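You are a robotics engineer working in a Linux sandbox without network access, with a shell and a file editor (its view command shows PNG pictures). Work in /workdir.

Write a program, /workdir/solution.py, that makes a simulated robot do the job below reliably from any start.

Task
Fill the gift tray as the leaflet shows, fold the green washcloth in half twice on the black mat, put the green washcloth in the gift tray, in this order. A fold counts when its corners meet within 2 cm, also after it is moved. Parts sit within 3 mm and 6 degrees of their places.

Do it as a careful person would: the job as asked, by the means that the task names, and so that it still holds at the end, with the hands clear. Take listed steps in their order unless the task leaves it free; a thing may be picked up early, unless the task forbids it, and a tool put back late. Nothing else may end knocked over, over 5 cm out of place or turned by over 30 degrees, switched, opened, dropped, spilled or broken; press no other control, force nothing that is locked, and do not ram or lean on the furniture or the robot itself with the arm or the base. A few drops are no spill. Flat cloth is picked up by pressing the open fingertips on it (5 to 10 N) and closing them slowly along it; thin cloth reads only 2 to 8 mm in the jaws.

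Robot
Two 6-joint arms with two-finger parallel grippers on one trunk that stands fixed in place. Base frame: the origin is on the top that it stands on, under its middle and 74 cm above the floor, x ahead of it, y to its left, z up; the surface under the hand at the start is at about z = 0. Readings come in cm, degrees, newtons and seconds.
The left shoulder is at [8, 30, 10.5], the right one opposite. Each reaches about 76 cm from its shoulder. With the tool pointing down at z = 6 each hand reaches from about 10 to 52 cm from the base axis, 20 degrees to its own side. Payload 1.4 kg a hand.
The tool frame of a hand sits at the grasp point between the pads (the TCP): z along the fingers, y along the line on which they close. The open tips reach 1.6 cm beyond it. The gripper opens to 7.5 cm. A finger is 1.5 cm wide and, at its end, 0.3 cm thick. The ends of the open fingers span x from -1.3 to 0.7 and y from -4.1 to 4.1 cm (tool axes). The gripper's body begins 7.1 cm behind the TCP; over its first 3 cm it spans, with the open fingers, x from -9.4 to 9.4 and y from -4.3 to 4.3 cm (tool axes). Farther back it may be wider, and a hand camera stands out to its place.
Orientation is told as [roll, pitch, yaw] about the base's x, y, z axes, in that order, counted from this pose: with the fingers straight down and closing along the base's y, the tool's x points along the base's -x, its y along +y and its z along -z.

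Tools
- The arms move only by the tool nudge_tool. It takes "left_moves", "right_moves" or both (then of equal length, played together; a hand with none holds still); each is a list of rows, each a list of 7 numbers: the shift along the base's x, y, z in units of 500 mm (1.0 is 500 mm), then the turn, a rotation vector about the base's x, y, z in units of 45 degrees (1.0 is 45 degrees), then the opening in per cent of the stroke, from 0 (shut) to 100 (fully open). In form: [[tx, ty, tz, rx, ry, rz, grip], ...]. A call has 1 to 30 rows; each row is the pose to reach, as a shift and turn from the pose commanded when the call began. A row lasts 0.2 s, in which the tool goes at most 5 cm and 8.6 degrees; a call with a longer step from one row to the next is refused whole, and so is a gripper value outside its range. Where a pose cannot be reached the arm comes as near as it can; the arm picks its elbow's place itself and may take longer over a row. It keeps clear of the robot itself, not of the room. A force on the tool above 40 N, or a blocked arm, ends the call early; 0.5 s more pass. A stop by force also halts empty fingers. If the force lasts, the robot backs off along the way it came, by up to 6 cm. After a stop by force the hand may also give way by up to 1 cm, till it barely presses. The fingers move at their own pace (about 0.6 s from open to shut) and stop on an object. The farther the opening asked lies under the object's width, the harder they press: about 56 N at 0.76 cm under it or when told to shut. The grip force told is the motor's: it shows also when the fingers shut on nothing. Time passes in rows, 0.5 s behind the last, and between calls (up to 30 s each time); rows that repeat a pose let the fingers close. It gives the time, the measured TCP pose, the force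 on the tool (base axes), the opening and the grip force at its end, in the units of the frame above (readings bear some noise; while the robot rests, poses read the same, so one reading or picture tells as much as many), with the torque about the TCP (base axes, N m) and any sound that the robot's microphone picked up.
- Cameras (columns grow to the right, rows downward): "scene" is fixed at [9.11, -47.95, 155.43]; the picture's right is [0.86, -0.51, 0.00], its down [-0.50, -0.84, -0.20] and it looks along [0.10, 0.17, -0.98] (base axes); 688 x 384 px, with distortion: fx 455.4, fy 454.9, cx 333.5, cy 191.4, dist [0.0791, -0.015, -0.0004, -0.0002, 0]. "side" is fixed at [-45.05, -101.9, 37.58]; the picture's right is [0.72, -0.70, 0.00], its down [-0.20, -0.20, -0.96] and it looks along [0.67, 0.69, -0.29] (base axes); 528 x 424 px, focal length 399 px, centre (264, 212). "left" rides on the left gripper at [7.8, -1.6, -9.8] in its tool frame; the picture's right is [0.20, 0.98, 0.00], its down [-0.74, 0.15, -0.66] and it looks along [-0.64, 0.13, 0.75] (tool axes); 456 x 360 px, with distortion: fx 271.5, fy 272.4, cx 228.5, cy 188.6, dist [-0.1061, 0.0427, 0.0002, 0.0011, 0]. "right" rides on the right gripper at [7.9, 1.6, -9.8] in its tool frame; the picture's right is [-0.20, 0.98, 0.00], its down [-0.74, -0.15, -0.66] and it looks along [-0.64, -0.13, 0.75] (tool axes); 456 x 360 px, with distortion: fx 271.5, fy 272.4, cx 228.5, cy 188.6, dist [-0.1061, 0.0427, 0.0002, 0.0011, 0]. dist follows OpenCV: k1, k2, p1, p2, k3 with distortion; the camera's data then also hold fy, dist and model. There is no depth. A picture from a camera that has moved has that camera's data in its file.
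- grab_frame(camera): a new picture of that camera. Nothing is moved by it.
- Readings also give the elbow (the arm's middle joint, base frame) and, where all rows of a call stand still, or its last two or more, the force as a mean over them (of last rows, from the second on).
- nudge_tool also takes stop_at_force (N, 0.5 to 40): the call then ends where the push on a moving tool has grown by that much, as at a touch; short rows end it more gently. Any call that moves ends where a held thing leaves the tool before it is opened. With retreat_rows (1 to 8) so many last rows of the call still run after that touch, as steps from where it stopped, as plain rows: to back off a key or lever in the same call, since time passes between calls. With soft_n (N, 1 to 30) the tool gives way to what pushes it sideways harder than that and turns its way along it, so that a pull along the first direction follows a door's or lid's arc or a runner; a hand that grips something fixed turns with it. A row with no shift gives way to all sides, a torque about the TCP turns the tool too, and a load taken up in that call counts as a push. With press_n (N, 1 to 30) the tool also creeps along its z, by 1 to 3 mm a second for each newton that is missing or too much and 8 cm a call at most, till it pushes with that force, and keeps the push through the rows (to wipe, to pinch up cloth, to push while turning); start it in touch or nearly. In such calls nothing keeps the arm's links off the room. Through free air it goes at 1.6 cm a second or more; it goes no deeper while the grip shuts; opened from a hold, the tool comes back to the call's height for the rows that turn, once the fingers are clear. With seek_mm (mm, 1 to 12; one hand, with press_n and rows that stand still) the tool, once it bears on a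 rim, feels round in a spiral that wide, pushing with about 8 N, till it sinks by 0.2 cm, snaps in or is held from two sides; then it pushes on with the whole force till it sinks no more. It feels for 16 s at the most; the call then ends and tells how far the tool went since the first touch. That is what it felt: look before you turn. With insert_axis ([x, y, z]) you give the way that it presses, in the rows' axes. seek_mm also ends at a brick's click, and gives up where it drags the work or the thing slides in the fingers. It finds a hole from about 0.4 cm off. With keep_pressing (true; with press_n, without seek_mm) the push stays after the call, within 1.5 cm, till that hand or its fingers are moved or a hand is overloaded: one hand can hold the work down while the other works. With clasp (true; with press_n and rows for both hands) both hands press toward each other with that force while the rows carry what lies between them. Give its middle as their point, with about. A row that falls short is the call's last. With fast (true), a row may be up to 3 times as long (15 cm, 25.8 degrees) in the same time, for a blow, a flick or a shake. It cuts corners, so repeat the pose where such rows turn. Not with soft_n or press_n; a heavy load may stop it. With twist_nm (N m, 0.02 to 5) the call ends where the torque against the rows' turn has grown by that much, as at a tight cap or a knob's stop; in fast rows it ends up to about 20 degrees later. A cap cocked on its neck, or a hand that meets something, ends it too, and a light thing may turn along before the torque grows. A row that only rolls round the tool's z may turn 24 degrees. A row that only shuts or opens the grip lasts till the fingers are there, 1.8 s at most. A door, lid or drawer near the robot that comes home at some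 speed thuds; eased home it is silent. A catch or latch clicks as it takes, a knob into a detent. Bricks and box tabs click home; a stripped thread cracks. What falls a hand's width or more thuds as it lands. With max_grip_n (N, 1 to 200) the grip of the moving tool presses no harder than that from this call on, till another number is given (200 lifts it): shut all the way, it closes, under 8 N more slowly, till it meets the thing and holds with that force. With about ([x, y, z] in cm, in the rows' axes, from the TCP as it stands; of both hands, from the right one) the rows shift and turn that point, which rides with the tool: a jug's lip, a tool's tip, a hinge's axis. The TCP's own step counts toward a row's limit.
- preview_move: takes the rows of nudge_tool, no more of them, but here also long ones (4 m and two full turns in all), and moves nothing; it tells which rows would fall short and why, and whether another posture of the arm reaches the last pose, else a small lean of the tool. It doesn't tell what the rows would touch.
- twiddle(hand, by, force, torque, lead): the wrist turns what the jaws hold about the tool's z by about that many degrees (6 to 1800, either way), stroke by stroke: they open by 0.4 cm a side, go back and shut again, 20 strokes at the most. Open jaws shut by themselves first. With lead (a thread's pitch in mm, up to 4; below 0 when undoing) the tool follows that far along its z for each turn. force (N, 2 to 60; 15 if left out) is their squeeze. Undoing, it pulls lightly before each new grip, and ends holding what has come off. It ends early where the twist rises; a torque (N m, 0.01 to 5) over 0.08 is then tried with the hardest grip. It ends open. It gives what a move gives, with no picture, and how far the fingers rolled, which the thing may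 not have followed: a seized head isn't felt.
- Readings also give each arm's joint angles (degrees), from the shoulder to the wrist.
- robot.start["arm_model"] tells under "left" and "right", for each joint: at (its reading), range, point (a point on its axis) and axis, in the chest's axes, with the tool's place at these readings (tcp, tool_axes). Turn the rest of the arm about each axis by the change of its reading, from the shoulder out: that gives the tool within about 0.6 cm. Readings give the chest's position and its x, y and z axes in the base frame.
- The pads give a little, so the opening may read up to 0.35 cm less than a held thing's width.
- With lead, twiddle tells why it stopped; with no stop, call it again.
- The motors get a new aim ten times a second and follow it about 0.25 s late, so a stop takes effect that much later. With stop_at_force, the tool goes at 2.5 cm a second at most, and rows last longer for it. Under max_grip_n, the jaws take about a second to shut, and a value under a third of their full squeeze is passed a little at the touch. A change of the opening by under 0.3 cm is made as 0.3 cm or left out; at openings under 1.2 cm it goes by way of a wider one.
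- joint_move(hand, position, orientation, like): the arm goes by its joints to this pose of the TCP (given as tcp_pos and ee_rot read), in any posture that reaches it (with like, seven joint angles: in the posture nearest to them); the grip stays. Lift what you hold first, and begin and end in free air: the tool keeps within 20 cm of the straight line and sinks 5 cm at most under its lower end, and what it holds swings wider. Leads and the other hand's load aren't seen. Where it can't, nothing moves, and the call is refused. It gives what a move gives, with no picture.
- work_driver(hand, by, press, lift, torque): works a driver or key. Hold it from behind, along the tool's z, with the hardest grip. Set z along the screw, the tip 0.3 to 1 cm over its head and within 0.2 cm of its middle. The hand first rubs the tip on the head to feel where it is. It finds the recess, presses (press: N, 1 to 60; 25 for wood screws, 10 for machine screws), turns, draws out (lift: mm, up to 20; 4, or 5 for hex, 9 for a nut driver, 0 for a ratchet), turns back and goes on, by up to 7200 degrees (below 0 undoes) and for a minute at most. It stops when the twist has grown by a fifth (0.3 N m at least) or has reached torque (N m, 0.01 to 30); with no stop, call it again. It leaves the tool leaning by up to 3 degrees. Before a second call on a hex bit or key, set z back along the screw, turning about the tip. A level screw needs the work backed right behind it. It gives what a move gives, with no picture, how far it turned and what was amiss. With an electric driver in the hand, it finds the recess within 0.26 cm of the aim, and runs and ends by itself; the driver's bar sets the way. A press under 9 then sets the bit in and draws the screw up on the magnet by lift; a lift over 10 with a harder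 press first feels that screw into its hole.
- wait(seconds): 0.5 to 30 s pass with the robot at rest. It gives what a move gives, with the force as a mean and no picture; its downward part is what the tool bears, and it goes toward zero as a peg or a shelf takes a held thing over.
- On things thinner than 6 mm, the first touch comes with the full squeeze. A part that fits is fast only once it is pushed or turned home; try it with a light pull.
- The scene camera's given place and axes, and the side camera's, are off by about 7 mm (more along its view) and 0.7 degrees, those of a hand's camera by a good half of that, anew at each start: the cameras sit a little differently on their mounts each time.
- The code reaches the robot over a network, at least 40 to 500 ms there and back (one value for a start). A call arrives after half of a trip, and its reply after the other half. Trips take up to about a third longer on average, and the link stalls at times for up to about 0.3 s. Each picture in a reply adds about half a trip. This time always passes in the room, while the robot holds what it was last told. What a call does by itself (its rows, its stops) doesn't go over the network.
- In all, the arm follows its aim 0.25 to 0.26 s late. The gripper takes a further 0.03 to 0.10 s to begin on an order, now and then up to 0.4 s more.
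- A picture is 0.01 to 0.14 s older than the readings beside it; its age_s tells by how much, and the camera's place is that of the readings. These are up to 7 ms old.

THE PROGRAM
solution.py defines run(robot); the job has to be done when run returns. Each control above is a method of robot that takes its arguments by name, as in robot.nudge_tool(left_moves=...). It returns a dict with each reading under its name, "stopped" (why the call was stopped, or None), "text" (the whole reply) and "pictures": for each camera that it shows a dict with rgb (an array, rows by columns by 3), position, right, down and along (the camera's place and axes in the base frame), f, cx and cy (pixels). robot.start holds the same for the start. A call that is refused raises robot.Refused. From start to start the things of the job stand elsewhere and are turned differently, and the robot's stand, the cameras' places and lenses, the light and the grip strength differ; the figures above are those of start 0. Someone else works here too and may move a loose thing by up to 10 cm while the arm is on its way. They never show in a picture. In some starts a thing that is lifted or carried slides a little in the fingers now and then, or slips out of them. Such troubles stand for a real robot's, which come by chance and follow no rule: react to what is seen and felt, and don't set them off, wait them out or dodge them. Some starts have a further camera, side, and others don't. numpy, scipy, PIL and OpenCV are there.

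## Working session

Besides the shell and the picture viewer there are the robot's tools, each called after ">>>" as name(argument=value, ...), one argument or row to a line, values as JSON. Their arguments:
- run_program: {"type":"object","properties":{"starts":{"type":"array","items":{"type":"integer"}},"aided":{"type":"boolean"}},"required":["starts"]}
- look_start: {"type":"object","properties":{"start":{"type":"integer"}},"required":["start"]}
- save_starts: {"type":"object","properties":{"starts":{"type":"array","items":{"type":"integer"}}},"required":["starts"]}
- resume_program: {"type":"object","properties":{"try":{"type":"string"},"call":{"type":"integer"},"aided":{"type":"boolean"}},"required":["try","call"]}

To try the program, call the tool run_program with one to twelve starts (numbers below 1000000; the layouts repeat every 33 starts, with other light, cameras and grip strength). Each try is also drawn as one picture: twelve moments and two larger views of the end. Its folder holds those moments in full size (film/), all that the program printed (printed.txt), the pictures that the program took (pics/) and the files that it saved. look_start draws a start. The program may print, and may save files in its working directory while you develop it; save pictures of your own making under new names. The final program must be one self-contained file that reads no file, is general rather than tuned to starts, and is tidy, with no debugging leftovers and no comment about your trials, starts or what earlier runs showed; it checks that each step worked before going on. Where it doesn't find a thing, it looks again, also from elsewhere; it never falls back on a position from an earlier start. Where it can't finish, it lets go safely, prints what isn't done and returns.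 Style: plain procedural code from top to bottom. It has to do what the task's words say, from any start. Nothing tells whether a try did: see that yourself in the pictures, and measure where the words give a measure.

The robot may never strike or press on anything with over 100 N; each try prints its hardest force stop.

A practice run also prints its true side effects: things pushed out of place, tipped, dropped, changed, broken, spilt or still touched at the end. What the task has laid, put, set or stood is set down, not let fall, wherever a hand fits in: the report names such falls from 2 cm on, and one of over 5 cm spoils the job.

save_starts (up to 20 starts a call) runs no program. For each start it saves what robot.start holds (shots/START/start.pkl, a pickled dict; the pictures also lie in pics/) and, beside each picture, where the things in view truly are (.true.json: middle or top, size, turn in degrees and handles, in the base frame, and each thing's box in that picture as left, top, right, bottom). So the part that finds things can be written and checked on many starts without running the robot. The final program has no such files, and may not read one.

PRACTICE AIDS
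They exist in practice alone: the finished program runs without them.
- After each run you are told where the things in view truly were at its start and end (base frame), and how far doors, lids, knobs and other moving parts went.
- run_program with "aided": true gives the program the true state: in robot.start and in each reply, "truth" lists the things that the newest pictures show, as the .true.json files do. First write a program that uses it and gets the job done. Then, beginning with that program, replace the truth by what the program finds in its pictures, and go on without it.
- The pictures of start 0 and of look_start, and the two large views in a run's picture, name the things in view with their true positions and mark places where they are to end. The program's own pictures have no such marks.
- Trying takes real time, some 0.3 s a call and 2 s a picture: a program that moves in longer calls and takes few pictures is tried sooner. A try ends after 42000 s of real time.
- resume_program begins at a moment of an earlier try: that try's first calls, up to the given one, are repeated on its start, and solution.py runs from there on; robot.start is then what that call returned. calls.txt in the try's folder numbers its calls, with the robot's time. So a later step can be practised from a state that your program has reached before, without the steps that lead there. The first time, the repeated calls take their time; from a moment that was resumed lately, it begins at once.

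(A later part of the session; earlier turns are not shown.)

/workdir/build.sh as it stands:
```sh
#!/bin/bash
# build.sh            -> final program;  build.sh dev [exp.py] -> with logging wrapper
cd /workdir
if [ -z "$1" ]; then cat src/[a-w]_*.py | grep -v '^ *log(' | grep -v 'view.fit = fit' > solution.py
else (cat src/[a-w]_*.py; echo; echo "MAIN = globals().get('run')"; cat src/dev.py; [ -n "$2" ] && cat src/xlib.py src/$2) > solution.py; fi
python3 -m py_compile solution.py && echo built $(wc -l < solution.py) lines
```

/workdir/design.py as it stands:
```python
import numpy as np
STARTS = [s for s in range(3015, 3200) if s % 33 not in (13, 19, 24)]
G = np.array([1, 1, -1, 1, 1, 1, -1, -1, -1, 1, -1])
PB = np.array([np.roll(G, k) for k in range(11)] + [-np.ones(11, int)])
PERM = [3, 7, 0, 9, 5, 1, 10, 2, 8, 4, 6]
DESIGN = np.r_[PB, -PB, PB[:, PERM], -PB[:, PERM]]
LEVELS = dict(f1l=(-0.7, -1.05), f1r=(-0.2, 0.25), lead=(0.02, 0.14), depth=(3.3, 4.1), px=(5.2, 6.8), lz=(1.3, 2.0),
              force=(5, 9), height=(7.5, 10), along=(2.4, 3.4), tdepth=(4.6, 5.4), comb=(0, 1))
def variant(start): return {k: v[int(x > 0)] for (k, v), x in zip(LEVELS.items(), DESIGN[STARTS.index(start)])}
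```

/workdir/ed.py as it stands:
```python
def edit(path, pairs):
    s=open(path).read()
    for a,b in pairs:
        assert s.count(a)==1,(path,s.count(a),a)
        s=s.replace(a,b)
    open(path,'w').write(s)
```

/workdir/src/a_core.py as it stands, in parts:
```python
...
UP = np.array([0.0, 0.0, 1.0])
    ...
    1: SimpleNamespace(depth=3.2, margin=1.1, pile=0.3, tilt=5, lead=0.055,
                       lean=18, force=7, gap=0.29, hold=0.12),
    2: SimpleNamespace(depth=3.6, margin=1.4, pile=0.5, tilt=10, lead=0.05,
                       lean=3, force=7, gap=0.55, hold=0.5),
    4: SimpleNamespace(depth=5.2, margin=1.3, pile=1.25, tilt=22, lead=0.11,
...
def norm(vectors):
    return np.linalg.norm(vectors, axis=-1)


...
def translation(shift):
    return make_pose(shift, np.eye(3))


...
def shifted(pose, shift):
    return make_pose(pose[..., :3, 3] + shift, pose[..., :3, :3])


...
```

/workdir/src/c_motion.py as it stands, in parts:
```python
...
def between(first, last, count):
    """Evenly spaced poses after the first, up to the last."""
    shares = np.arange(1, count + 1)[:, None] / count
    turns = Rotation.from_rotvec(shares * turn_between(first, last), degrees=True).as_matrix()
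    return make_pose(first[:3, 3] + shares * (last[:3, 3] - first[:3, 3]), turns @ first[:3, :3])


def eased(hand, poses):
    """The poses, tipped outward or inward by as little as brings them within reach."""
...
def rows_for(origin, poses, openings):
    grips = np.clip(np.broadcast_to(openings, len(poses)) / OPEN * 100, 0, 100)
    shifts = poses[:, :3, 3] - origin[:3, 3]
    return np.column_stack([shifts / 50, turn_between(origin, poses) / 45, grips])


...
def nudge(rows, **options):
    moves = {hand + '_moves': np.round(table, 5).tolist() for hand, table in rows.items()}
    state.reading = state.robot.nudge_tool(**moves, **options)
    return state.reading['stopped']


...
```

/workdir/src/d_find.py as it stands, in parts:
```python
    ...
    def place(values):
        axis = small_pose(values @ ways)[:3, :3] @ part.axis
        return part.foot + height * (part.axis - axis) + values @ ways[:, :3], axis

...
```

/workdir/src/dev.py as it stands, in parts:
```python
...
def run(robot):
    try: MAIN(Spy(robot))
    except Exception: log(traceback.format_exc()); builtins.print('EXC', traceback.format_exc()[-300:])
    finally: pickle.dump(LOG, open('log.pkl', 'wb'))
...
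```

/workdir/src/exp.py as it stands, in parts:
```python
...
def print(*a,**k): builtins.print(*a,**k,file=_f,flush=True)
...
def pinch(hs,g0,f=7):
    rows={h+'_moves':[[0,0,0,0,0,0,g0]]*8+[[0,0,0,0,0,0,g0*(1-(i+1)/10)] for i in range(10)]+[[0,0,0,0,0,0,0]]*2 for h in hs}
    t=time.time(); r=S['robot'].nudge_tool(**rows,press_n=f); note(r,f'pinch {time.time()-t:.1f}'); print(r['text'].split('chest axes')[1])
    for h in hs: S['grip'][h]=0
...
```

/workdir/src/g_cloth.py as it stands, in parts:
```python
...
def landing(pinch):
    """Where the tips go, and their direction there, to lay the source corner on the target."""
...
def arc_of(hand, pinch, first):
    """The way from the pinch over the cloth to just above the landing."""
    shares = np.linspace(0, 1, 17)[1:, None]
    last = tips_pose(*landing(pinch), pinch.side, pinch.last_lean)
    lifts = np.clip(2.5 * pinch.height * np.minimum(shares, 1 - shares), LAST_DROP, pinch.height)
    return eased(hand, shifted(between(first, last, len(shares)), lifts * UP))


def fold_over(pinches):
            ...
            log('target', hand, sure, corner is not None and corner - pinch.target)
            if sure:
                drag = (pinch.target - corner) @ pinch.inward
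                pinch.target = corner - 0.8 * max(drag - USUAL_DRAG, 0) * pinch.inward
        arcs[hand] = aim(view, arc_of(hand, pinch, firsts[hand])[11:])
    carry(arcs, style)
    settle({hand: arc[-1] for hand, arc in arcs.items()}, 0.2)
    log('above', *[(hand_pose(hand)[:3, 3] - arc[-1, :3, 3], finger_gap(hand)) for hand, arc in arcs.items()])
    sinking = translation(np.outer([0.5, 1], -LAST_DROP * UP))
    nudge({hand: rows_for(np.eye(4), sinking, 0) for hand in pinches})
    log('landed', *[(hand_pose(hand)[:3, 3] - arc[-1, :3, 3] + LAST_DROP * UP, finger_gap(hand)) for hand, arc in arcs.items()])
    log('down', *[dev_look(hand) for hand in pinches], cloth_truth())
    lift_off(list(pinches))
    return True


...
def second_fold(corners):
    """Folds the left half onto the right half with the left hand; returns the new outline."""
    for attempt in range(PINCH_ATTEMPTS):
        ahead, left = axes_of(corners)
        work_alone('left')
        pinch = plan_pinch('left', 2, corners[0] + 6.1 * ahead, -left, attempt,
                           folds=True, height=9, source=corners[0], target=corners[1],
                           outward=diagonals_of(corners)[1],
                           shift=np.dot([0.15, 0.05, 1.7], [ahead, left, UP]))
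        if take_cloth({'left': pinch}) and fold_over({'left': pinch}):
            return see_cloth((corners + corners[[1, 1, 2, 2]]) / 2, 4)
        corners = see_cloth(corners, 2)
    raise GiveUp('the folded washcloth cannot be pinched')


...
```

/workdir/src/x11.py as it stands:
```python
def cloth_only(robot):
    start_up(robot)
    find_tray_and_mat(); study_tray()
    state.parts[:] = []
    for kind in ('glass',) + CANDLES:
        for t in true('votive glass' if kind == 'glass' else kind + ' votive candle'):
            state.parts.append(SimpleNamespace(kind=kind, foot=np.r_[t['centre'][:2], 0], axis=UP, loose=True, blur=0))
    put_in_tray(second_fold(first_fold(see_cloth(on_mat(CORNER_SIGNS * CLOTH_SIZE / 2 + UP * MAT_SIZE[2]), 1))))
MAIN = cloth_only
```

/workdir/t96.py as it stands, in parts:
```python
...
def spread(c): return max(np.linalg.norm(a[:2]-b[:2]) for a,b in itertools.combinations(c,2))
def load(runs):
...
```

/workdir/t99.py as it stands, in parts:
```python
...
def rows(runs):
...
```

```bash
cd /workdir && cat > t100.py <<'EOF'
import sys,numpy as np
from t99 import rows
from design import *
R=rows(sys.argv[1:])
X=np.array([DESIGN[STARTS.index(r['s'])] for r in R])
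keys=['f1y','f2y','f2x','f2z','f2c3','f2c3x','sp2','Fpg','Fpy','ey','ex','ez','sp']
print('start',*LEVELS); 
for r,x in zip(R,X): print(r['s'],''.join('+' if v>0 else '-' for v in x),*['%s %.2f'%(k,r[k]) for k in keys])
print('%8s'%'',*['%6s'%k for k in ['mean',*LEVELS]])
for k in keys:
    y=np.array([r[k] for r in R]); m=np.median(y); s=1.5*np.median(abs(y-m))+.02; y=np.clip(y,m-2.5*s,m+2.5*s)
    print('%8s'%k,'%6.2f'%y.mean(),*['%6.2f'%(y[x>0].mean()-y[x<0].mean()) for x in X.T],' se %.2f'%(2*y.std()/len(y)**.5))
EOF
python3 t100.py 044
```

```text
start f1l f1r lead depth px lz force height along tdepth comb
3015 ++-+++---+- f1y -1.10 f2y 1.30 f2x -0.10 f2z 2.90 f2c3 -0.80 f2c3x 0.70 sp2 1.30 Fpg 0.77 Fpy 0.76 ey 1.20 ex -0.70 ez 3.50 sp 1.79
3017 -++-+++---+ f1y -0.90 f2y 1.30 f2x 0.50 f2z 2.60 f2c3 -0.90 f2c3x 0.50 sp2 1.39 Fpg 0.88 Fpy 0.53 ey 1.40 ex -0.30 ez 3.40 sp 1.43
3018 +-++-+++--- f1y -1.20 f2y 1.00 f2x 0.60 f2z 3.10 f2c3 -0.30 f2c3x -0.20 sp2 1.22 Fpg 0.81 Fpy 0.64 ey 1.30 ex -0.10 ez 3.20 sp 1.50
3019 -+-++-+++-- f1y -0.90 f2y 1.40 f2x 0.20 f2z 2.90 f2c3 0.00 f2c3x 0.10 sp2 1.57 Fpg 0.81 Fpy 0.73 ey 1.60 ex 0.00 ez 3.70 sp 1.66
3020 --+-++-+++- f1y -0.80 f2y -2.40 f2x -5.60 f2z 4.80 f2c3 3.80 f2c3x 6.60 sp2 7.62 Fpg 0.77 Fpy 0.10 ey -2.10 ex -5.30 ez 5.20 sp 7.49
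3021 ---+-++-+++ f1y -1.00 f2y 1.30 f2x 0.40 f2z 3.10 f2c3 -1.00 f2c3x 0.40 sp2 1.36 Fpg 0.82 Fpy 0.56 ey 1.50 ex -0.10 ez 3.40 sp 1.50
3023 +---+-++-++ f1y -1.10 f2y 1.40 f2x 1.50 f2z 3.40 f2c3 -0.70 f2c3x 0.20 sp2 2.28 Fpg 0.80 Fpy 0.33 ey 1.50 ex 1.00 ez 4.20 sp 1.98
3024 ++---+-++-+ f1y -1.10 f2y 1.20 f2x 0.70 f2z 2.80 f2c3 -0.40 f2c3x 0.30 sp2 1.42 Fpg 0.73 Fpy 0.41 ey 1.60 ex 0.40 ez 3.40 sp 1.65
3025 +++---+-++- f1y -0.90 f2y 1.50 f2x 0.70 f2z 2.70 f2c3 0.00 f2c3x -0.10 sp2 1.66 Fpg 0.72 Fpy 0.33 ey 1.80 ex 0.40 ez 3.60 sp 1.84
3026 -+++---+-++ f1y -0.60 f2y 1.30 f2x 0.50 f2z 2.80 f2c3 -0.10 f2c3x 0.00 sp2 1.48 Fpg 0.73 Fpy 0.62 ey 1.70 ex -0.70 ez 3.50 sp 1.84
3028 +-+++---+-+ f1y -1.00 f2y 0.90 f2x 0.40 f2z 2.80 f2c3 0.50 f2c3x 0.10 sp2 1.91 Fpg 0.70 Fpy 0.59 ey 1.30 ex 0.40 ez 3.80 sp 2.35
3029 ----------- f1y -0.90 f2y 1.50 f2x 0.90 f2z 3.30 f2c3 0.00 f2c3x 0.40 sp2 2.20 Fpg 0.75 Fpy 0.36 ey 1.80 ex 0.50 ez 3.50 sp 2.16
           mean    f1l    f1r   lead  depth     px     lz  force height  along tdepth   comb
     f1y  -0.96  -0.22   0.08   0.12  -0.02  -0.02  -0.12  -0.08   0.02   0.02   0.08   0.02  se 0.09
     f2y   1.25  -0.06   0.17  -0.20  -0.10  -0.10  -0.17   0.14  -0.10  -0.10   0.06  -0.03  se 0.12
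     f2x   0.48   0.23  -0.13  -0.17  -0.30  -0.30  -0.37   0.27   0.03  -0.27  -0.13   0.30  se 0.24
     f2z   3.01  -0.12  -0.45  -0.12  -0.15   0.08   0.05  -0.08   0.22  -0.02   0.18  -0.18  se 0.18
    f2c3  -0.21  -0.14  -0.31   0.54  -0.14   0.18  -0.32  -0.54   0.31   0.51  -0.06  -0.44  se 0.34
   f2c3x   0.29  -0.24  -0.08  -0.12  -0.21   0.31   0.34  -0.28  -0.09   0.04   0.18  -0.08  se 0.20
     sp2   1.67  -0.08  -0.40  -0.03  -0.40   0.23  -0.35  -0.19   0.07   0.05   0.11  -0.06  se 0.22
     Fpg   0.77  -0.04  -0.00  -0.01  -0.00   0.03   0.04   0.06   0.00  -0.03  -0.01   0.01  se 0.03
     Fpy   0.50   0.03   0.13  -0.06   0.31   0.02   0.01   0.05  -0.05  -0.09  -0.09   0.02  se 0.11
      ey   1.45   0.00   0.20  -0.17  -0.03  -0.33  -0.33   0.13  -0.10  -0.07  -0.10   0.10  se 0.17
      ex  -0.08   0.63  -0.14  -0.53  -0.24  -0.30  -0.70   0.46  -0.23  -0.06  -0.46   0.40  se 0.41
      ez   3.57   0.00  -0.11   0.00  -0.11   0.28  -0.20  -0.07   0.08   0.13   0.14   0.00  se 0.12
      sp   1.87  -0.04  -0.34   0.16  -0.20   0.24  -0.20  -0.44   0.05   0.18   0.16  -0.16  se 0.22
```

```bash
cd /workdir && cat > t101.py <<'EOF'
import sys,numpy as np
from t96 import load,spread
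np.set_printoptions(precision=2,suppress=True,linewidth=220)
R=load(sys.argv[1:])
X=[];Y=[];run=[]
for r in R:
    a,b,c=r['S2'][-1],r['S4'][0],r['S4'][-1]
    if spread(b)>3.2: continue
    X.append(np.r_[(a[3]-a[0])[:2],(a[2]-a[1])[:2],(b[3]-b[1])[:2],r['shifted']]); Y.append(np.r_[(b[0]-b[3])[:2],(c[0]-c[3])[:2],(c[2]-c[1])[:2]]); run.append(r['run'])
X=np.array(X);Y=np.array(Y); print(len(X),'x mean',X.mean(0),'sd',X.std(0))
A=np.c_[X-X.mean(0),np.ones(len(X))]
print('cols: F1 lx ly rx ry | F2 c3x c3y | shifted | const')
for k,n in enumerate(['F2 c0-c3 x','F2 c0-c3 y','end c0-c3 x','end c0-c3 y','end c2-c1 x','end c2-c1 y']):
    w=np.ones(len(A))
    for _ in range(10):
        b=np.linalg.lstsq(A*w[:,None],Y[:,k]*w,rcond=None)[0]; e=Y[:,k]-A@b; s=1.48*np.median(abs(e)); w=np.sqrt(1/(1+(e/2.4/s)**2))
    se=s*np.sqrt(np.diag(np.linalg.inv(A.T@A)))
    print('%12s'%n,b,'se',se,'res %.2f'%s)
    if k in(1,3): print('      by run',{r:round(float(np.mean([x for x,q in zip(e,run) if q==r])),2) for r in sorted(set(run))})
EOF
python3 t101.py 018 019 022 023 025 026 028 029 036 043 044
```

```text
126 x mean [-0.1  -0.99  0.03  0.   -0.02 -0.46  0.44] sd [0.32 0.27 0.57 0.41 0.52 0.49 0.5 ]
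cols: F1 lx ly rx ry | F2 c3x c3y | shifted | const
  F2 c0-c3 x [-0.48 -0.35  0.11 -0.12 -0.15  0.03 -0.    0.39] se [0.08 0.08 0.04 0.07 0.05 0.04 0.05 0.02] res 0.19
  F2 c0-c3 y [-0.17  0.17 -0.21 -0.18  0.29  0.06  0.1   1.08] se [0.1  0.11 0.06 0.09 0.07 0.06 0.06 0.02] res 0.27
      by run {'018': -0.01, '019': -0.09, '022': -0.14, '023': 0.0, '025': -0.05, '026': 0.01, '028': 0.1, '029': 0.2, '036': -0.17, '043': 0.16, '044': 0.11}
 end c0-c3 x [-0.33 -0.56  0.09 -0.29 -0.1   0.06  0.18 -0.32] se [0.13 0.13 0.07 0.11 0.08 0.07 0.08 0.03] res 0.32
 end c0-c3 y [-0.28  0.27 -0.18 -0.21  0.25  0.23 -0.17  1.11] se [0.17 0.18 0.1  0.15 0.11 0.09 0.11 0.04] res 0.44
      by run {'018': -0.03, '019': -0.13, '022': -0.25, '023': 0.08, '025': -0.04, '026': -0.12, '028': 0.19, '029': 0.25, '036': -0.26, '043': 0.18, '044': 0.16}
 end c2-c1 x [-0.18  0.01  0.89  0.02  0.13 -0.   -0.1  -0.39] se [0.07 0.07 0.04 0.06 0.05 0.04 0.04 0.02] res 0.18
 end c2-c1 y [ 0.06  0.08  0.14  1.17 -0.01 -0.39 -0.34 -0.35] se [0.11 0.12 0.06 0.1  0.07 0.06 0.07 0.03] res 0.29
```

```bash
cd /workdir && cat > t102.py <<'EOF'
import numpy as np, itertools, io, contextlib
from t96 import load,spread
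with contextlib.redirect_stdout(io.StringIO()): from t95 import C
np.set_printoptions(precision=2,suppress=True,linewidth=220)
sets={'std':[r['S4'][-1] for r in load(['028','029','036']) if not r['shifted']]+[np.array(c) for c in C.values()],
      'shifted':[r['S4'][-1] for r in load(['028','029','036']) if r['shifted']],
      '043/4':[r['S4'][-1] for r in load(['043','044']) if spread(r['S4'][-1])<4],
      'v1':[r['S4'][-1] for r in load(['018','019']) if not r['shifted']]}
for n,S in sets.items():
    print(n,len(S))
    pairs=list(itertools.combinations(range(4),2))
    print(' pairs',{p:round(float(np.mean([np.linalg.norm((c[p[0]]-c[p[1]])[:2]) for c in S])),2) for p in pairs})
    for dx in (0.25,0,-0.25,-0.5):
        o=[]
        for dy in (0.25,0,-0.25,-0.5):
            sp=[]
            for c in S:
                c=c.copy(); c[[0,3]]+=[dx,dy,0]; sp.append(spread(c))
            sp=np.array(sp); o.append('%.2f/%4.1f%%'%(sp.mean(),100*np.mean(1/(1+np.exp(-(sp-2)/0.12)))))
        print('  dx %5.2f'%dx,*o)
EOF
python3 t102.py
```

```text
std 29
 pairs {(0, 1): 0.64, (0, 2): 1.11, (0, 3): 1.28, (1, 2): 0.69, (1, 3): 0.91, (2, 3): 0.77}
  dx  0.25 1.53/ 8.8% 1.48/ 6.3% 1.49/ 7.8% 1.57/11.9%
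  dx  0.00 1.50/ 7.2% 1.43/ 4.2% 1.43/ 5.1% 1.52/ 8.2%
  dx -0.25 1.49/ 7.7% 1.42/ 4.3% 1.42/ 4.7% 1.49/ 7.0%
  dx -0.50 1.52/10.5% 1.44/ 6.3% 1.44/ 6.0% 1.49/ 7.0%
shifted 17
 pairs {(0, 1): 1.05, (0, 2): 1.05, (0, 3): 1.4, (1, 2): 0.92, (1, 3): 1.01, (2, 3): 0.85}
  dx  0.25 1.66/20.2% 1.64/19.6% 1.69/20.6% 1.79/26.0%
  dx  0.00 1.62/20.0% 1.59/19.3% 1.65/20.2% 1.75/24.3%
  dx -0.25 1.63/22.7% 1.59/20.0% 1.63/21.5% 1.74/23.8%
  dx -0.50 1.69/28.8% 1.65/26.3% 1.68/25.9% 1.77/26.3%
043/4 23
 pairs {(0, 1): 1.01, (0, 2): 1.52, (0, 3): 1.53, (1, 2): 0.71, (1, 3): 0.71, (2, 3): 0.6}
  dx  0.25 1.87/39.2% 1.74/27.5% 1.68/21.0% 1.69/18.9%
  dx  0.00 1.79/33.0% 1.67/20.6% 1.62/13.9% 1.65/13.9%
  dx -0.25 1.75/29.6% 1.63/16.5% 1.60/11.4% 1.63/11.0%
  dx -0.50 1.75/28.2% 1.64/16.3% 1.60/11.5% 1.61/ 9.7%
v1 21
 pairs {(0, 1): 0.6, (0, 2): 0.47, (0, 3): 1.08, (1, 2): 0.63, (1, 3): 0.89, (2, 3): 0.73}
  dx  0.25 1.16/ 0.8% 1.19/ 0.8% 1.30/ 1.1% 1.50/ 4.0%
  dx  0.00 1.14/ 0.8% 1.18/ 0.8% 1.28/ 1.0% 1.45/ 2.4%
  dx -0.25 1.16/ 0.8% 1.20/ 0.8% 1.30/ 1.0% 1.45/ 2.3%
  dx -0.50 1.25/ 0.9% 1.27/ 0.9% 1.36/ 1.1% 1.51/ 3.2%
```

```bash
cd /workdir && diff <(grep -v "^ *log(" src_bak_ctx11/g_cloth.py) <(grep -v "^ *log(" src/g_cloth.py) | grep "^<" | cut -c1-130; sed -n '/^PINCHES/,/^$/p' src_bak_ctx11/a_core.py; grep -h "landed\|^above" runs/019_*/out.txt | awk 'NR%2==0' | head -12; echo; grep -h "landed" runs/036_*/out.txt | awk 'NR%2==0' | head -12
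```

```text
<     back = gap / 2 * np.cos(tilt) - style.lead * (pinch.opening - gap)
<     extra = 0.2 * attempt + np.interp(norm(edge - state.base[hand]), [45, 62], [0, 0.7])
<         pinch = SimpleNamespace(layers=layers, style=style, edge=edge, inward=way, side=side,
<                                 inner=edge + depth * way, lean=leans,
<                                 opening=depth + margin_at(edge, way, style), **aims)
<         if norm(pinch.edge - state.base[hand]) > 55:
<             look_down_on(pinch.edge, hand, 0)
<     state.opening.update({hand: pinch.opening for hand, pinch in pinches.items()})
<     travel({hand: eased(hand, [pinch_pose(pinch, pinch.opening, 3)])[0]
<         if abs(off) > 1.5:
<         depth = finger_gap(hand) - margin_at(edge, pinch.inward, pinch.style)
<     follow({hand: eased(hand, [shifted(hand_pose(hand), 7 * UP)])}, step=2)
<     for hand, pinch in pinches.items():
<         spread_out(hand, pinch.inward, pinch.style)
< def carry(paths, step=3.5):
<         if min(finger_gap(hand) for hand in paths) < 0.12:
<         done = min(norm(path[:, :3, 3] - hand_pose(hand)[:3, 3]).argmin()
<                    for hand, path in paths.items())
<         paths = {hand: path[min(done + 1, len(path) - 1):] for hand, path in paths.items()}
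<     """The way from the pinch over the cloth to the landing."""
<     lifts = pinch.height * np.minimum(2.5 * np.minimum(shares, 1 - shares), 1)
<     If the cloth slips out of a hand, it is laid back and False is returned.
<     if not carry({hand: arc_of(hand, pinch, firsts[hand])[:11] for hand, pinch in pinches.items()}):
<         follow({hand: eased(hand, [shifted(first, 6 * UP), shifted(first, 0.5 * UP)])
<                 for hand, first in firsts.items()})
<         lift_off(list(pinches))
<     arcs = {}
<             corner, sure = corner_near(view, pinch.target, pinch.outward, pinch.layers, 2.5)
<                 pinch.target = corner
<     carry(arcs)
<     settle({hand: arc[-1] for hand, arc in arcs.items()}, 0.25)
<                              shift=-1.4 * ahead - inset * left + 1.0 * UP)
<             for hand, near, far, inset in (('left', 0, 3, 0.7), ('right', 1, 2, 0.0))}
<                            outward=diagonals_of(corners)[1], shift=-1.7 * left + 1.7 * UP)
<     lifted = carry({hand: path[:4]}, step=2)
<     if lifted and carry({hand: path[4:]}, step=2):
PINCHES = {
    1: SimpleNamespace(depth=3.2, margin=1.1, pile=0.3, tilt=5, lead=0.12,
                       lean=18, force=7, gap=0.29),
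    2: SimpleNamespace(depth=3.6, margin=1.4, pile=0.5, tilt=10, lead=0.0,
                       lean=3, force=7, gap=0.55),
    4: SimpleNamespace(depth=5.2, margin=1.3, pile=1.25, tilt=22, lead=0.05,
                       lean=5, force=4, gap=0.62)}
PINCH_ATTEMPTS = 5

landed (array([ 0.08,  0.23, -0.01]), 0.75)
landed (array([0.  , 0.11, 0.19]), 0.76)
landed (array([-0.11,  0.18,  0.02]), 0.76)
landed (array([-0.04,  0.16, -0.07]), 0.56)
landed (array([-0.12,  0.19,  0.06]), 0.73)
landed (array([-0.06,  0.16,  0.16]), 0.75)
landed (array([0.02, 0.1 , 0.1 ]), 0.78)
landed (array([-0.06,  0.06,  0.16]), 0.7)
landed (array([-0.06,  0.22,  0.08]), 0.69)
landed (array([-0.  ,  0.18,  0.08]), 0.56)
landed (array([0.  , 0.1 , 0.08]), 0.74)
landed (array([ 0.01,  0.12, -0.01]), 0.79)

landed (array([ 0.05, -0.29,  0.36]), 0.81)
landed (array([ 0.34, -0.09,  0.34]), 0.68)
landed (array([ 0.02, -0.32,  0.33]), 0.64)
landed (array([ 0.18, -0.24,  0.38]), 0.73)
landed (array([ 0.11, -0.34,  0.47]), 0.69)
landed (array([ 0.11, -0.43,  0.39]), 0.79)
landed (array([ 0.24, -0.35,  0.36]), 0.71)
landed (array([ 0.19, -0.16,  0.43]), 0.58)
landed (array([ 0.22, -0.29,  0.55]), 0.7)
landed (array([ 0.08, -0.28,  0.32]), 0.73)
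landed (array([ 0.01, -0.4 ,  0.34]), 0.66)
landed (array([ 0.26, -0.33,  0.36]), 0.72)
```

```bash
cd /workdir && python3 t96.py 022 023 2>/dev/null | grep -v "^ *\[" ; python3 t96.py 015 016 2>/dev/null | grep -v "^ *\["; sed -n '/^def arc_of/,/^def first_fold/p' src_bak_ctx11/g_cloth.py | grep -v "^ *log("; sed -n '/^def settle/,/^def /p' src/c_motion.py
```

```text
shifted True 24
   F1: c3-c0  c2-c1 | F2: c0 c2 c3 spread | end: c0 c2 c3 spread
mean [-0.23 -1.17 -0.06  0.37 -0.01  0.34 -0.19  0.14 -0.51 -0.53  1.45 -0.9  -0.14 -0.55 -0.19 -0.78 -0.86  1.72]
sd   [0.4  0.23 0.95 0.54 0.69 0.51 0.83 0.55 0.64 0.54 0.5  0.82 0.67 0.98 0.71 0.82 0.63 0.7 ]
min  [-1.2  -1.6  -2.9  -0.5  -2.4  -0.4  -2.9  -0.6  -2.8  -1.7   0.76 -3.4  -1.5  -3.4  -1.4  -3.2  -2.1   0.86]
max  [ 0.4  -0.8   2.1   2.4   0.9   1.7   1.5   2.2   0.2   0.7   2.91  0.4   1.4   1.5   2.2   0.3   0.9   3.49]
end c0-c3 [-0.12  0.72] [0.33 0.44]
F2 c0-c3 [0.5  0.87] [0.36 0.42]
shifted False 8
   F1: c3-c0  c2-c1 | F2: c0 c2 c3 spread | end: c0 c2 c3 spread
mean [-0.06 -0.92 -0.05 -0.28  0.12 -0.02 -0.25 -0.32 -0.3  -0.86  1.01 -0.63 -0.2  -0.49 -0.56 -0.29 -1.    1.25]
sd   [0.09 0.1  0.14 0.11 0.19 0.15 0.1  0.14 0.22 0.17 0.13 0.2  0.51 0.18 0.36 0.29 0.33 0.33]
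min  [-0.2  -1.1  -0.3  -0.4  -0.2  -0.2  -0.4  -0.5  -0.6  -1.1   0.86 -0.9  -1.2  -0.8  -1.   -0.8  -1.8   0.82]
max  [ 0.1  -0.8   0.2  -0.1   0.5   0.2  -0.1  -0.1   0.1  -0.5   1.25 -0.3   0.6  -0.2   0.1   0.1  -0.7   1.8 ]
end c0-c3 [-0.34  0.8 ] [0.27 0.37]
F2 c0-c3 [0.43 0.84] [0.2  0.14]
shifted True 1
   F1: c3-c0  c2-c1 | F2: c0 c2 c3 spread | end: c0 c2 c3 spread
mean [-0.3  -1.2  -0.4   0.4   0.5   0.9  -0.4   0.3  -0.3  -0.5   1.61 -0.2   0.6  -0.6  -0.4  -0.2  -1.    1.6 ]
sd   [0. 0. 0. 0. 0. 0. 0. 0. 0. 0. 0. 0. 0. 0. 0. 0. 0. 0.]
min  [-0.3  -1.2  -0.4   0.4   0.5   0.9  -0.4   0.3  -0.3  -0.5   1.61 -0.2   0.6  -0.6  -0.4  -0.2  -1.    1.6 ]
max  [-0.3  -1.2  -0.4   0.4   0.5   0.9  -0.4   0.3  -0.3  -0.5   1.61 -0.2   0.6  -0.6  -0.4  -0.2  -1.    1.6 ]
end c0-c3 [0.  1.6] [0. 0.]
F2 c0-c3 [0.8 1.4] [0. 0.]
def arc_of(hand, pinch, first):
    """The way from the pinch over the cloth to the landing."""
    shares = np.linspace(0, 1, 17)[1:, None]
    last = tips_pose(*landing(pinch), pinch.side, pinch.last_lean)
    lifts = pinch.height * np.minimum(2.5 * np.minimum(shares, 1 - shares), 1)
    return eased(hand, shifted(between(first, last, len(shares)), lifts * UP))


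def fold_over(pinches):
    """Lays the pinched edge on the opposite one, which is measured again on the way.

    If the cloth slips out of a hand, it is laid back and False is returned.
    """
    firsts = {hand: tips_pose(tips_of(hand), pinch.inward, pinch.side, pinch.lean)
              for hand, pinch in pinches.items()}
    if not carry({hand: arc_of(hand, pinch, firsts[hand])[:11] for hand, pinch in pinches.items()}):
        follow({hand: eased(hand, [shifted(first, 6 * UP), shifted(first, 0.5 * UP)])
                for hand, first in firsts.items()})
        lift_off(list(pinches))
        return False
    arcs = {}
    for hand, pinch in pinches.items():
        view = look(hand)
        if register(view):
            corner, sure = corner_near(view, pinch.target, pinch.outward, pinch.layers, 2.5)
            if sure:
                pinch.target = corner
        arcs[hand] = aim(view, arc_of(hand, pinch, firsts[hand])[11:])
    carry(arcs)
    settle({hand: arc[-1] for hand, arc in arcs.items()}, 0.25)
    lift_off(list(pinches))
    return True


def first_fold(corners):
def settle(goals, within):
    """Makes up for the joints' sag and friction till the hands are this near to their goals."""
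    for _ in range(3):
        off = {hand: [goal] for hand, goal in goals.items()
               if norm(hand_pose(hand)[:3, 3] - goal[:3, 3]) > within
               or norm(turn_between(hand_pose(hand), goal)) > 1}
        if not off:
            break
        follow(off)


def aim(view, pose):
```

```bash
cd /workdir && sed -n 68,90p src/a_core.py; cat > t103.py <<'EOF'
import sys,numpy as np
from t99 import rows
for run in sys.argv[1:]:
    R=rows([run])
    for sh in (False,True):
        Q=[r for r in R if r['sh']==sh and r['sp2']<3.3]
        if len(Q)<3: continue
        print(run,'S' if sh else ' ','n%2d'%len(Q),*['%s %.2f+-%.2f'%(k,np.mean([r[k] for r in Q if k in r]),np.std([r[k] for r in Q if k in r])) for k in ('Fpy','Fpg','Flg','Fly','Flz','f2c3','f2y','ey','sp')])
EOF
python3 t103.py 015 016 018 019 022 023 025 026 027 028 029 036 043 044 2>/dev/null
```

```text
                       lean=5, force=4, gap=0.62, hold=0.12)}
PINCH_ATTEMPTS = 5

# How much more lead a stroke needs that runs toward the arm's base.
SPLAY = 0.07

# What a fully outstretched arm adds to a pinch's lead and depth, and to the length of the fold.
STRETCHED = SimpleNamespace(lead=0.12, depth=0.3, shift=0.25)

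# How much wider the hand comes down where the cloth lies close to the mat's edge.
SPARE = 0.8

# How far a pinch usually drags the cloth; any more has gone into the jaws and will unroll.
USUAL_DRAG = 1.2

# From what height a folded edge sinks straight onto its place.
LAST_DROP = 1.5

# By how many degrees the folded cloth twists as it hangs from its corner.
TWIST = 5

# Hue and its spread (degrees), least and greatest saturation, least brightness.
COLOURS = {'glass': (15, 17, 0.2, 2, 0.12), 'wood': (31, 6, 0.32, 2, 0.12),
015   n 8 Fpy 0.53+-0.07 Fpg 0.74+-0.03 Flg 0.71+-0.03 Fly 0.16+-0.03 Flz -0.01+-0.04 f2c3 -0.86+-0.17 f2y 0.84+-0.14 ey 0.80+-0.37 sp 1.25+-0.33
018   n 9 Fpy 0.51+-0.06 Fpg 0.77+-0.05 Flg 0.72+-0.05 Fly 0.18+-0.03 Flz 0.01+-0.09 f2c3 -1.00+-0.14 f2y 0.98+-0.21 ey 1.01+-0.38 sp 1.21+-0.33
019   n12 Fpy 0.48+-0.07 Fpg 0.76+-0.08 Flg 0.71+-0.07 Fly 0.15+-0.05 Flz 0.07+-0.07 f2c3 -0.98+-0.16 f2y 0.95+-0.15 ey 0.99+-0.28 sp 1.15+-0.27
022 S n12 Fpy 0.76+-0.16 Fpg 0.80+-0.08 Flg 0.65+-0.11 Fly 0.22+-0.08 Flz 0.01+-0.06 f2c3 -0.58+-0.41 f2y 0.87+-0.25 ey 0.62+-0.31 sp 1.64+-0.74
023 S n12 Fpy 0.53+-0.16 Fpg 0.80+-0.05 Flg 0.69+-0.07 Fly 0.18+-0.05 Flz -0.01+-0.05 f2c3 -0.48+-0.64 f2y 0.87+-0.54 ey 0.82+-0.53 sp 1.80+-0.64
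025   n 5 Fpy 0.56+-0.06 Fpg 0.78+-0.02 Flg 0.72+-0.02 Fly -0.29+-0.06 Flz 0.47+-0.05 f2c3 0.10+-0.11 f2y 1.06+-0.05 ey 1.38+-0.25 sp 1.67+-0.24
025 S n 6 Fpy 0.52+-0.06 Fpg 0.80+-0.03 Flg 0.71+-0.05 Fly -0.22+-0.07 Flz 0.29+-0.06 f2c3 0.35+-0.34 f2y 1.10+-0.33 ey 1.03+-0.60 sp 1.35+-0.43
026   n 4 Fpy 0.56+-0.03 Fpg 0.76+-0.03 Flg 0.73+-0.03 Fly -0.29+-0.07 Flz 0.47+-0.04 f2c3 -0.50+-0.10 f2y 1.22+-0.15 ey 1.28+-0.22 sp 1.94+-0.70
026 S n 8 Fpy 0.54+-0.10 Fpg 0.81+-0.06 Flg 0.72+-0.05 Fly -0.16+-0.07 Flz 0.37+-0.05 f2c3 -0.20+-0.27 f2y 1.09+-0.28 ey 0.84+-0.18 sp 1.29+-0.58
027   n 6 Fpy 0.43+-0.02 Fpg 0.82+-0.04 Flg 0.76+-0.05 Fly -0.25+-0.04 Flz 0.42+-0.04 f2c3 0.22+-0.64 f2y 1.00+-0.21 ey 0.95+-0.21 sp 1.53+-0.46
027 S n 5 Fpy 0.66+-0.15 Fpg 0.77+-0.10 Flg 0.61+-0.13 Fly -0.12+-0.05 Flz 0.35+-0.07 f2c3 0.42+-0.39 f2y 1.44+-0.63 ey 1.20+-0.86 sp 1.77+-0.60
028   n 5 Fpy 0.49+-0.04 Fpg 0.71+-0.07 Flg 0.66+-0.07 Fly -0.24+-0.10 Flz 0.45+-0.05 f2c3 -0.66+-0.22 f2y 1.14+-0.22 ey 1.30+-0.25 sp 1.45+-0.25
028 S n 7 Fpy 0.70+-0.10 Fpg 0.77+-0.08 Flg 0.64+-0.10 Fly -0.13+-0.04 Flz 0.34+-0.08 f2c3 -0.69+-0.30 f2y 1.47+-0.58 ey 1.40+-0.50 sp 1.49+-0.52
029 S n 9 Fpy 0.66+-0.24 Fpg 0.76+-0.06 Flg 0.68+-0.06 Fly -0.13+-0.09 Flz 0.34+-0.06 f2c3 -0.44+-0.39 f2y 1.40+-0.12 ey 1.33+-0.24 sp 1.78+-0.49
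036   n11 Fpy 0.43+-0.09 Fpg 0.77+-0.06 Flg 0.71+-0.06 Fly -0.31+-0.07 Flz 0.39+-0.07 f2c3 -0.45+-0.26 f2y 0.98+-0.28 ey 1.03+-0.37 sp 1.35+-0.28
043   n12 Fpy 0.61+-0.12 Fpg 0.77+-0.07 Flg 0.65+-0.05 Fly -0.32+-0.05 Flz 0.41+-0.07 f2c3 -0.11+-0.27 f2y 1.18+-0.26 ey 1.40+-0.32 sp 1.55+-0.33
044   n11 Fpy 0.53+-0.15 Fpg 0.77+-0.05 Flg 0.67+-0.04 Fly -0.28+-0.13 Flz 0.46+-0.12 f2c3 -0.34+-0.45 f2y 1.28+-0.18 ey 1.52+-0.19 sp 1.79+-0.27
```

```bash
cd /workdir && cat > t104.py <<'EOF'
import sys,numpy as np
from t96 import load,spread
for run in sys.argv[1:]:
    R=load([run])
    for sh in (False,True):
        Q=[r for r in R if r['shifted']==sh]
        if Q: print(run,'S' if sh else ' ','c1 drag in F2 %.2f'%np.mean([(r['S4'][0][1]-r['S2'][-1][1])[1] for r in Q]),'edge',*['%d:%.1f/%.1f'%(r['s'],r['S4'][0][:,1].min()-30*sh,spread(r['S4'][-1])) for r in Q if r['s']%33 in(11,24)], '| other edge %.1f'%np.mean([r['S4'][0][:,1].min()-30*sh for r in Q if r['s']%33 not in(11,24)] or [0]))
EOF
python3 t104.py 015 016 018 019 022 023 026 028 029 036 043; grep -n "^MAT_SIZE" src/a_core.py
```

```text
015   c1 drag in F2 0.00 edge | other edge -13.4
015 S c1 drag in F2 0.00 edge | other edge -13.2
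018   c1 drag in F2 -0.01 edge | other edge -13.5
018 S c1 drag in F2 0.00 edge 57:-14.1/1.3 | other edge 0.0
019   c1 drag in F2 -0.01 edge | other edge -13.5
022 S c1 drag in F2 0.03 edge 90:-14.1/1.1 123:-14.1/1.1 156:-14.6/1.1 189:-14.3/1.2 | other edge -13.2
023 S c1 drag in F2 0.00 edge 90:-13.9/0.9 123:-14.6/1.2 156:-14.0/1.2 189:-14.4/1.1 | other edge -13.2
026   c1 drag in F2 0.00 edge 209:-14.1/3.1 | other edge -13.0
026 S c1 drag in F2 0.00 edge 222:-13.9/2.7 255:-14.4/1.1 | other edge -12.8
028   c1 drag in F2 0.00 edge 209:-14.1/1.8 242:-14.2/1.1 275:-14.2/1.6 308:-13.8/1.3 | other edge -13.5
028 S c1 drag in F2 0.00 edge 222:-14.8/1.2 255:-14.4/1.7 288:-14.3/1.9 321:-14.0/0.8 354:-14.5/1.4 | other edge -13.1
029   c1 drag in F2 0.00 edge | other edge -13.1
029 S c1 drag in F2 0.04 edge 255:-13.8/1.5 354:-14.4/3.0 | other edge -13.0
036   c1 drag in F2 0.00 edge 2057:-14.1/1.4 | other edge -13.0
036 S c1 drag in F2 0.00 edge | other edge -12.6
043   c1 drag in F2 0.00 edge 3014:-13.8/1.5 | other edge -12.7
41:MAT_SIZE = np.array([31.0, 32.0, 0.3])
```

```bash
cd /workdir && sed -n 55,68p src/a_core.py && cat > e1.py <<'EOF'
from ed import edit
edit('src/a_core.py', [
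("""                       lean=18, force=7, gap=0.29, hold=0.12),""", """                       lean=18, force=7, gap=0.29, hold=0.12, drop=1.5),"""),
("""                       lean=3, force=7, gap=0.55, hold=0.5),""", """                       lean=3, force=7, gap=0.55, hold=0.5, drop=0.0),"""),
("""# From what height a folded edge sinks straight onto its place.
LAST_DROP = 1.5

""", ""),
])
edit('src/g_cloth.py', [
('''    """The way from the pinch over the cloth to just above the landing."""''', '''    """The way from the pinch over the cloth to the landing, but for the last drop."""'''),
("""    lifts = np.clip(2.5 * pinch.height * np.minimum(shares, 1 - shares), LAST_DROP, pinch.height)
    return eased(hand, shifted(between(first, last, len(shares)), lifts * UP))""",
"""    lifts = pinch.height * np.minimum(2.5 * np.minimum(shares, 1 - shares), 1)
    lifts = np.maximum(lifts, pinch.style.drop)
    return eased(hand, shifted(between(first, last, len(shares)), lifts * UP))"""),
("""    sinking = translation(np.outer([0.5, 1], -LAST_DROP * UP))
    nudge({hand: rows_for(np.eye(4), sinking, 0) for hand in pinches})
""", """    if style.drop:
        sinking = translation(np.outer([0.5, 1], -style.drop * UP))
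        nudge({hand: rows_for(np.eye(4), sinking, 0) for hand in pinches})
"""),
("+ LAST_DROP * UP, finger_gap", "+ style.drop * UP, finger_gap"),
('''    """Folds the left half onto the right half with the left hand; returns the new outline."""''',
'''    """Folds the left half onto the right half with the left hand; returns the new outline.

    The edge is drawn past its place as it lands, which pulls the outer layer tight.
    """'''),
("np.dot([0.15, 0.05, 1.7]", "np.dot([0.15, -1.6, 1.7]"),
])
EOF
python3 e1.py && grep -n LAST_DROP src/[a-w]_*.py; ./build.sh dev x11.py; python3 -c "print([(s,s%33) for s in range(3042,3090) if s%33 in(11,13,19,24)])"
```

```text
# How cloth of one, two and four layers is pinched at an edge.
#   depth, margin: how far in the inner finger stands, and how far out the outer one
#   pile, tilt: how much higher the inner finger stands, and the greatest tilt for that
#   lead: by what share of the stroke the hand runs ahead, since the soft arm lags behind
#   lean, force: the hand's lean and its push
#   gap, hold: the least gap of a good pinch, when it is made and while it is carried
PINCHES = {
    1: SimpleNamespace(depth=3.2, margin=1.1, pile=0.3, tilt=5, lead=0.055,
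                       lean=18, force=7, gap=0.29, hold=0.12),
    2: SimpleNamespace(depth=3.6, margin=1.4, pile=0.5, tilt=10, lead=0.05,
                       lean=3, force=7, gap=0.55, hold=0.5),
    4: SimpleNamespace(depth=5.2, margin=1.3, pile=1.25, tilt=22, lead=0.11,
                       lean=5, force=4, gap=0.62, hold=0.12)}
built 2212 lines
[(3047, 11), (3049, 13), (3055, 19), (3060, 24), (3080, 11), (3082, 13), (3088, 19)]
```

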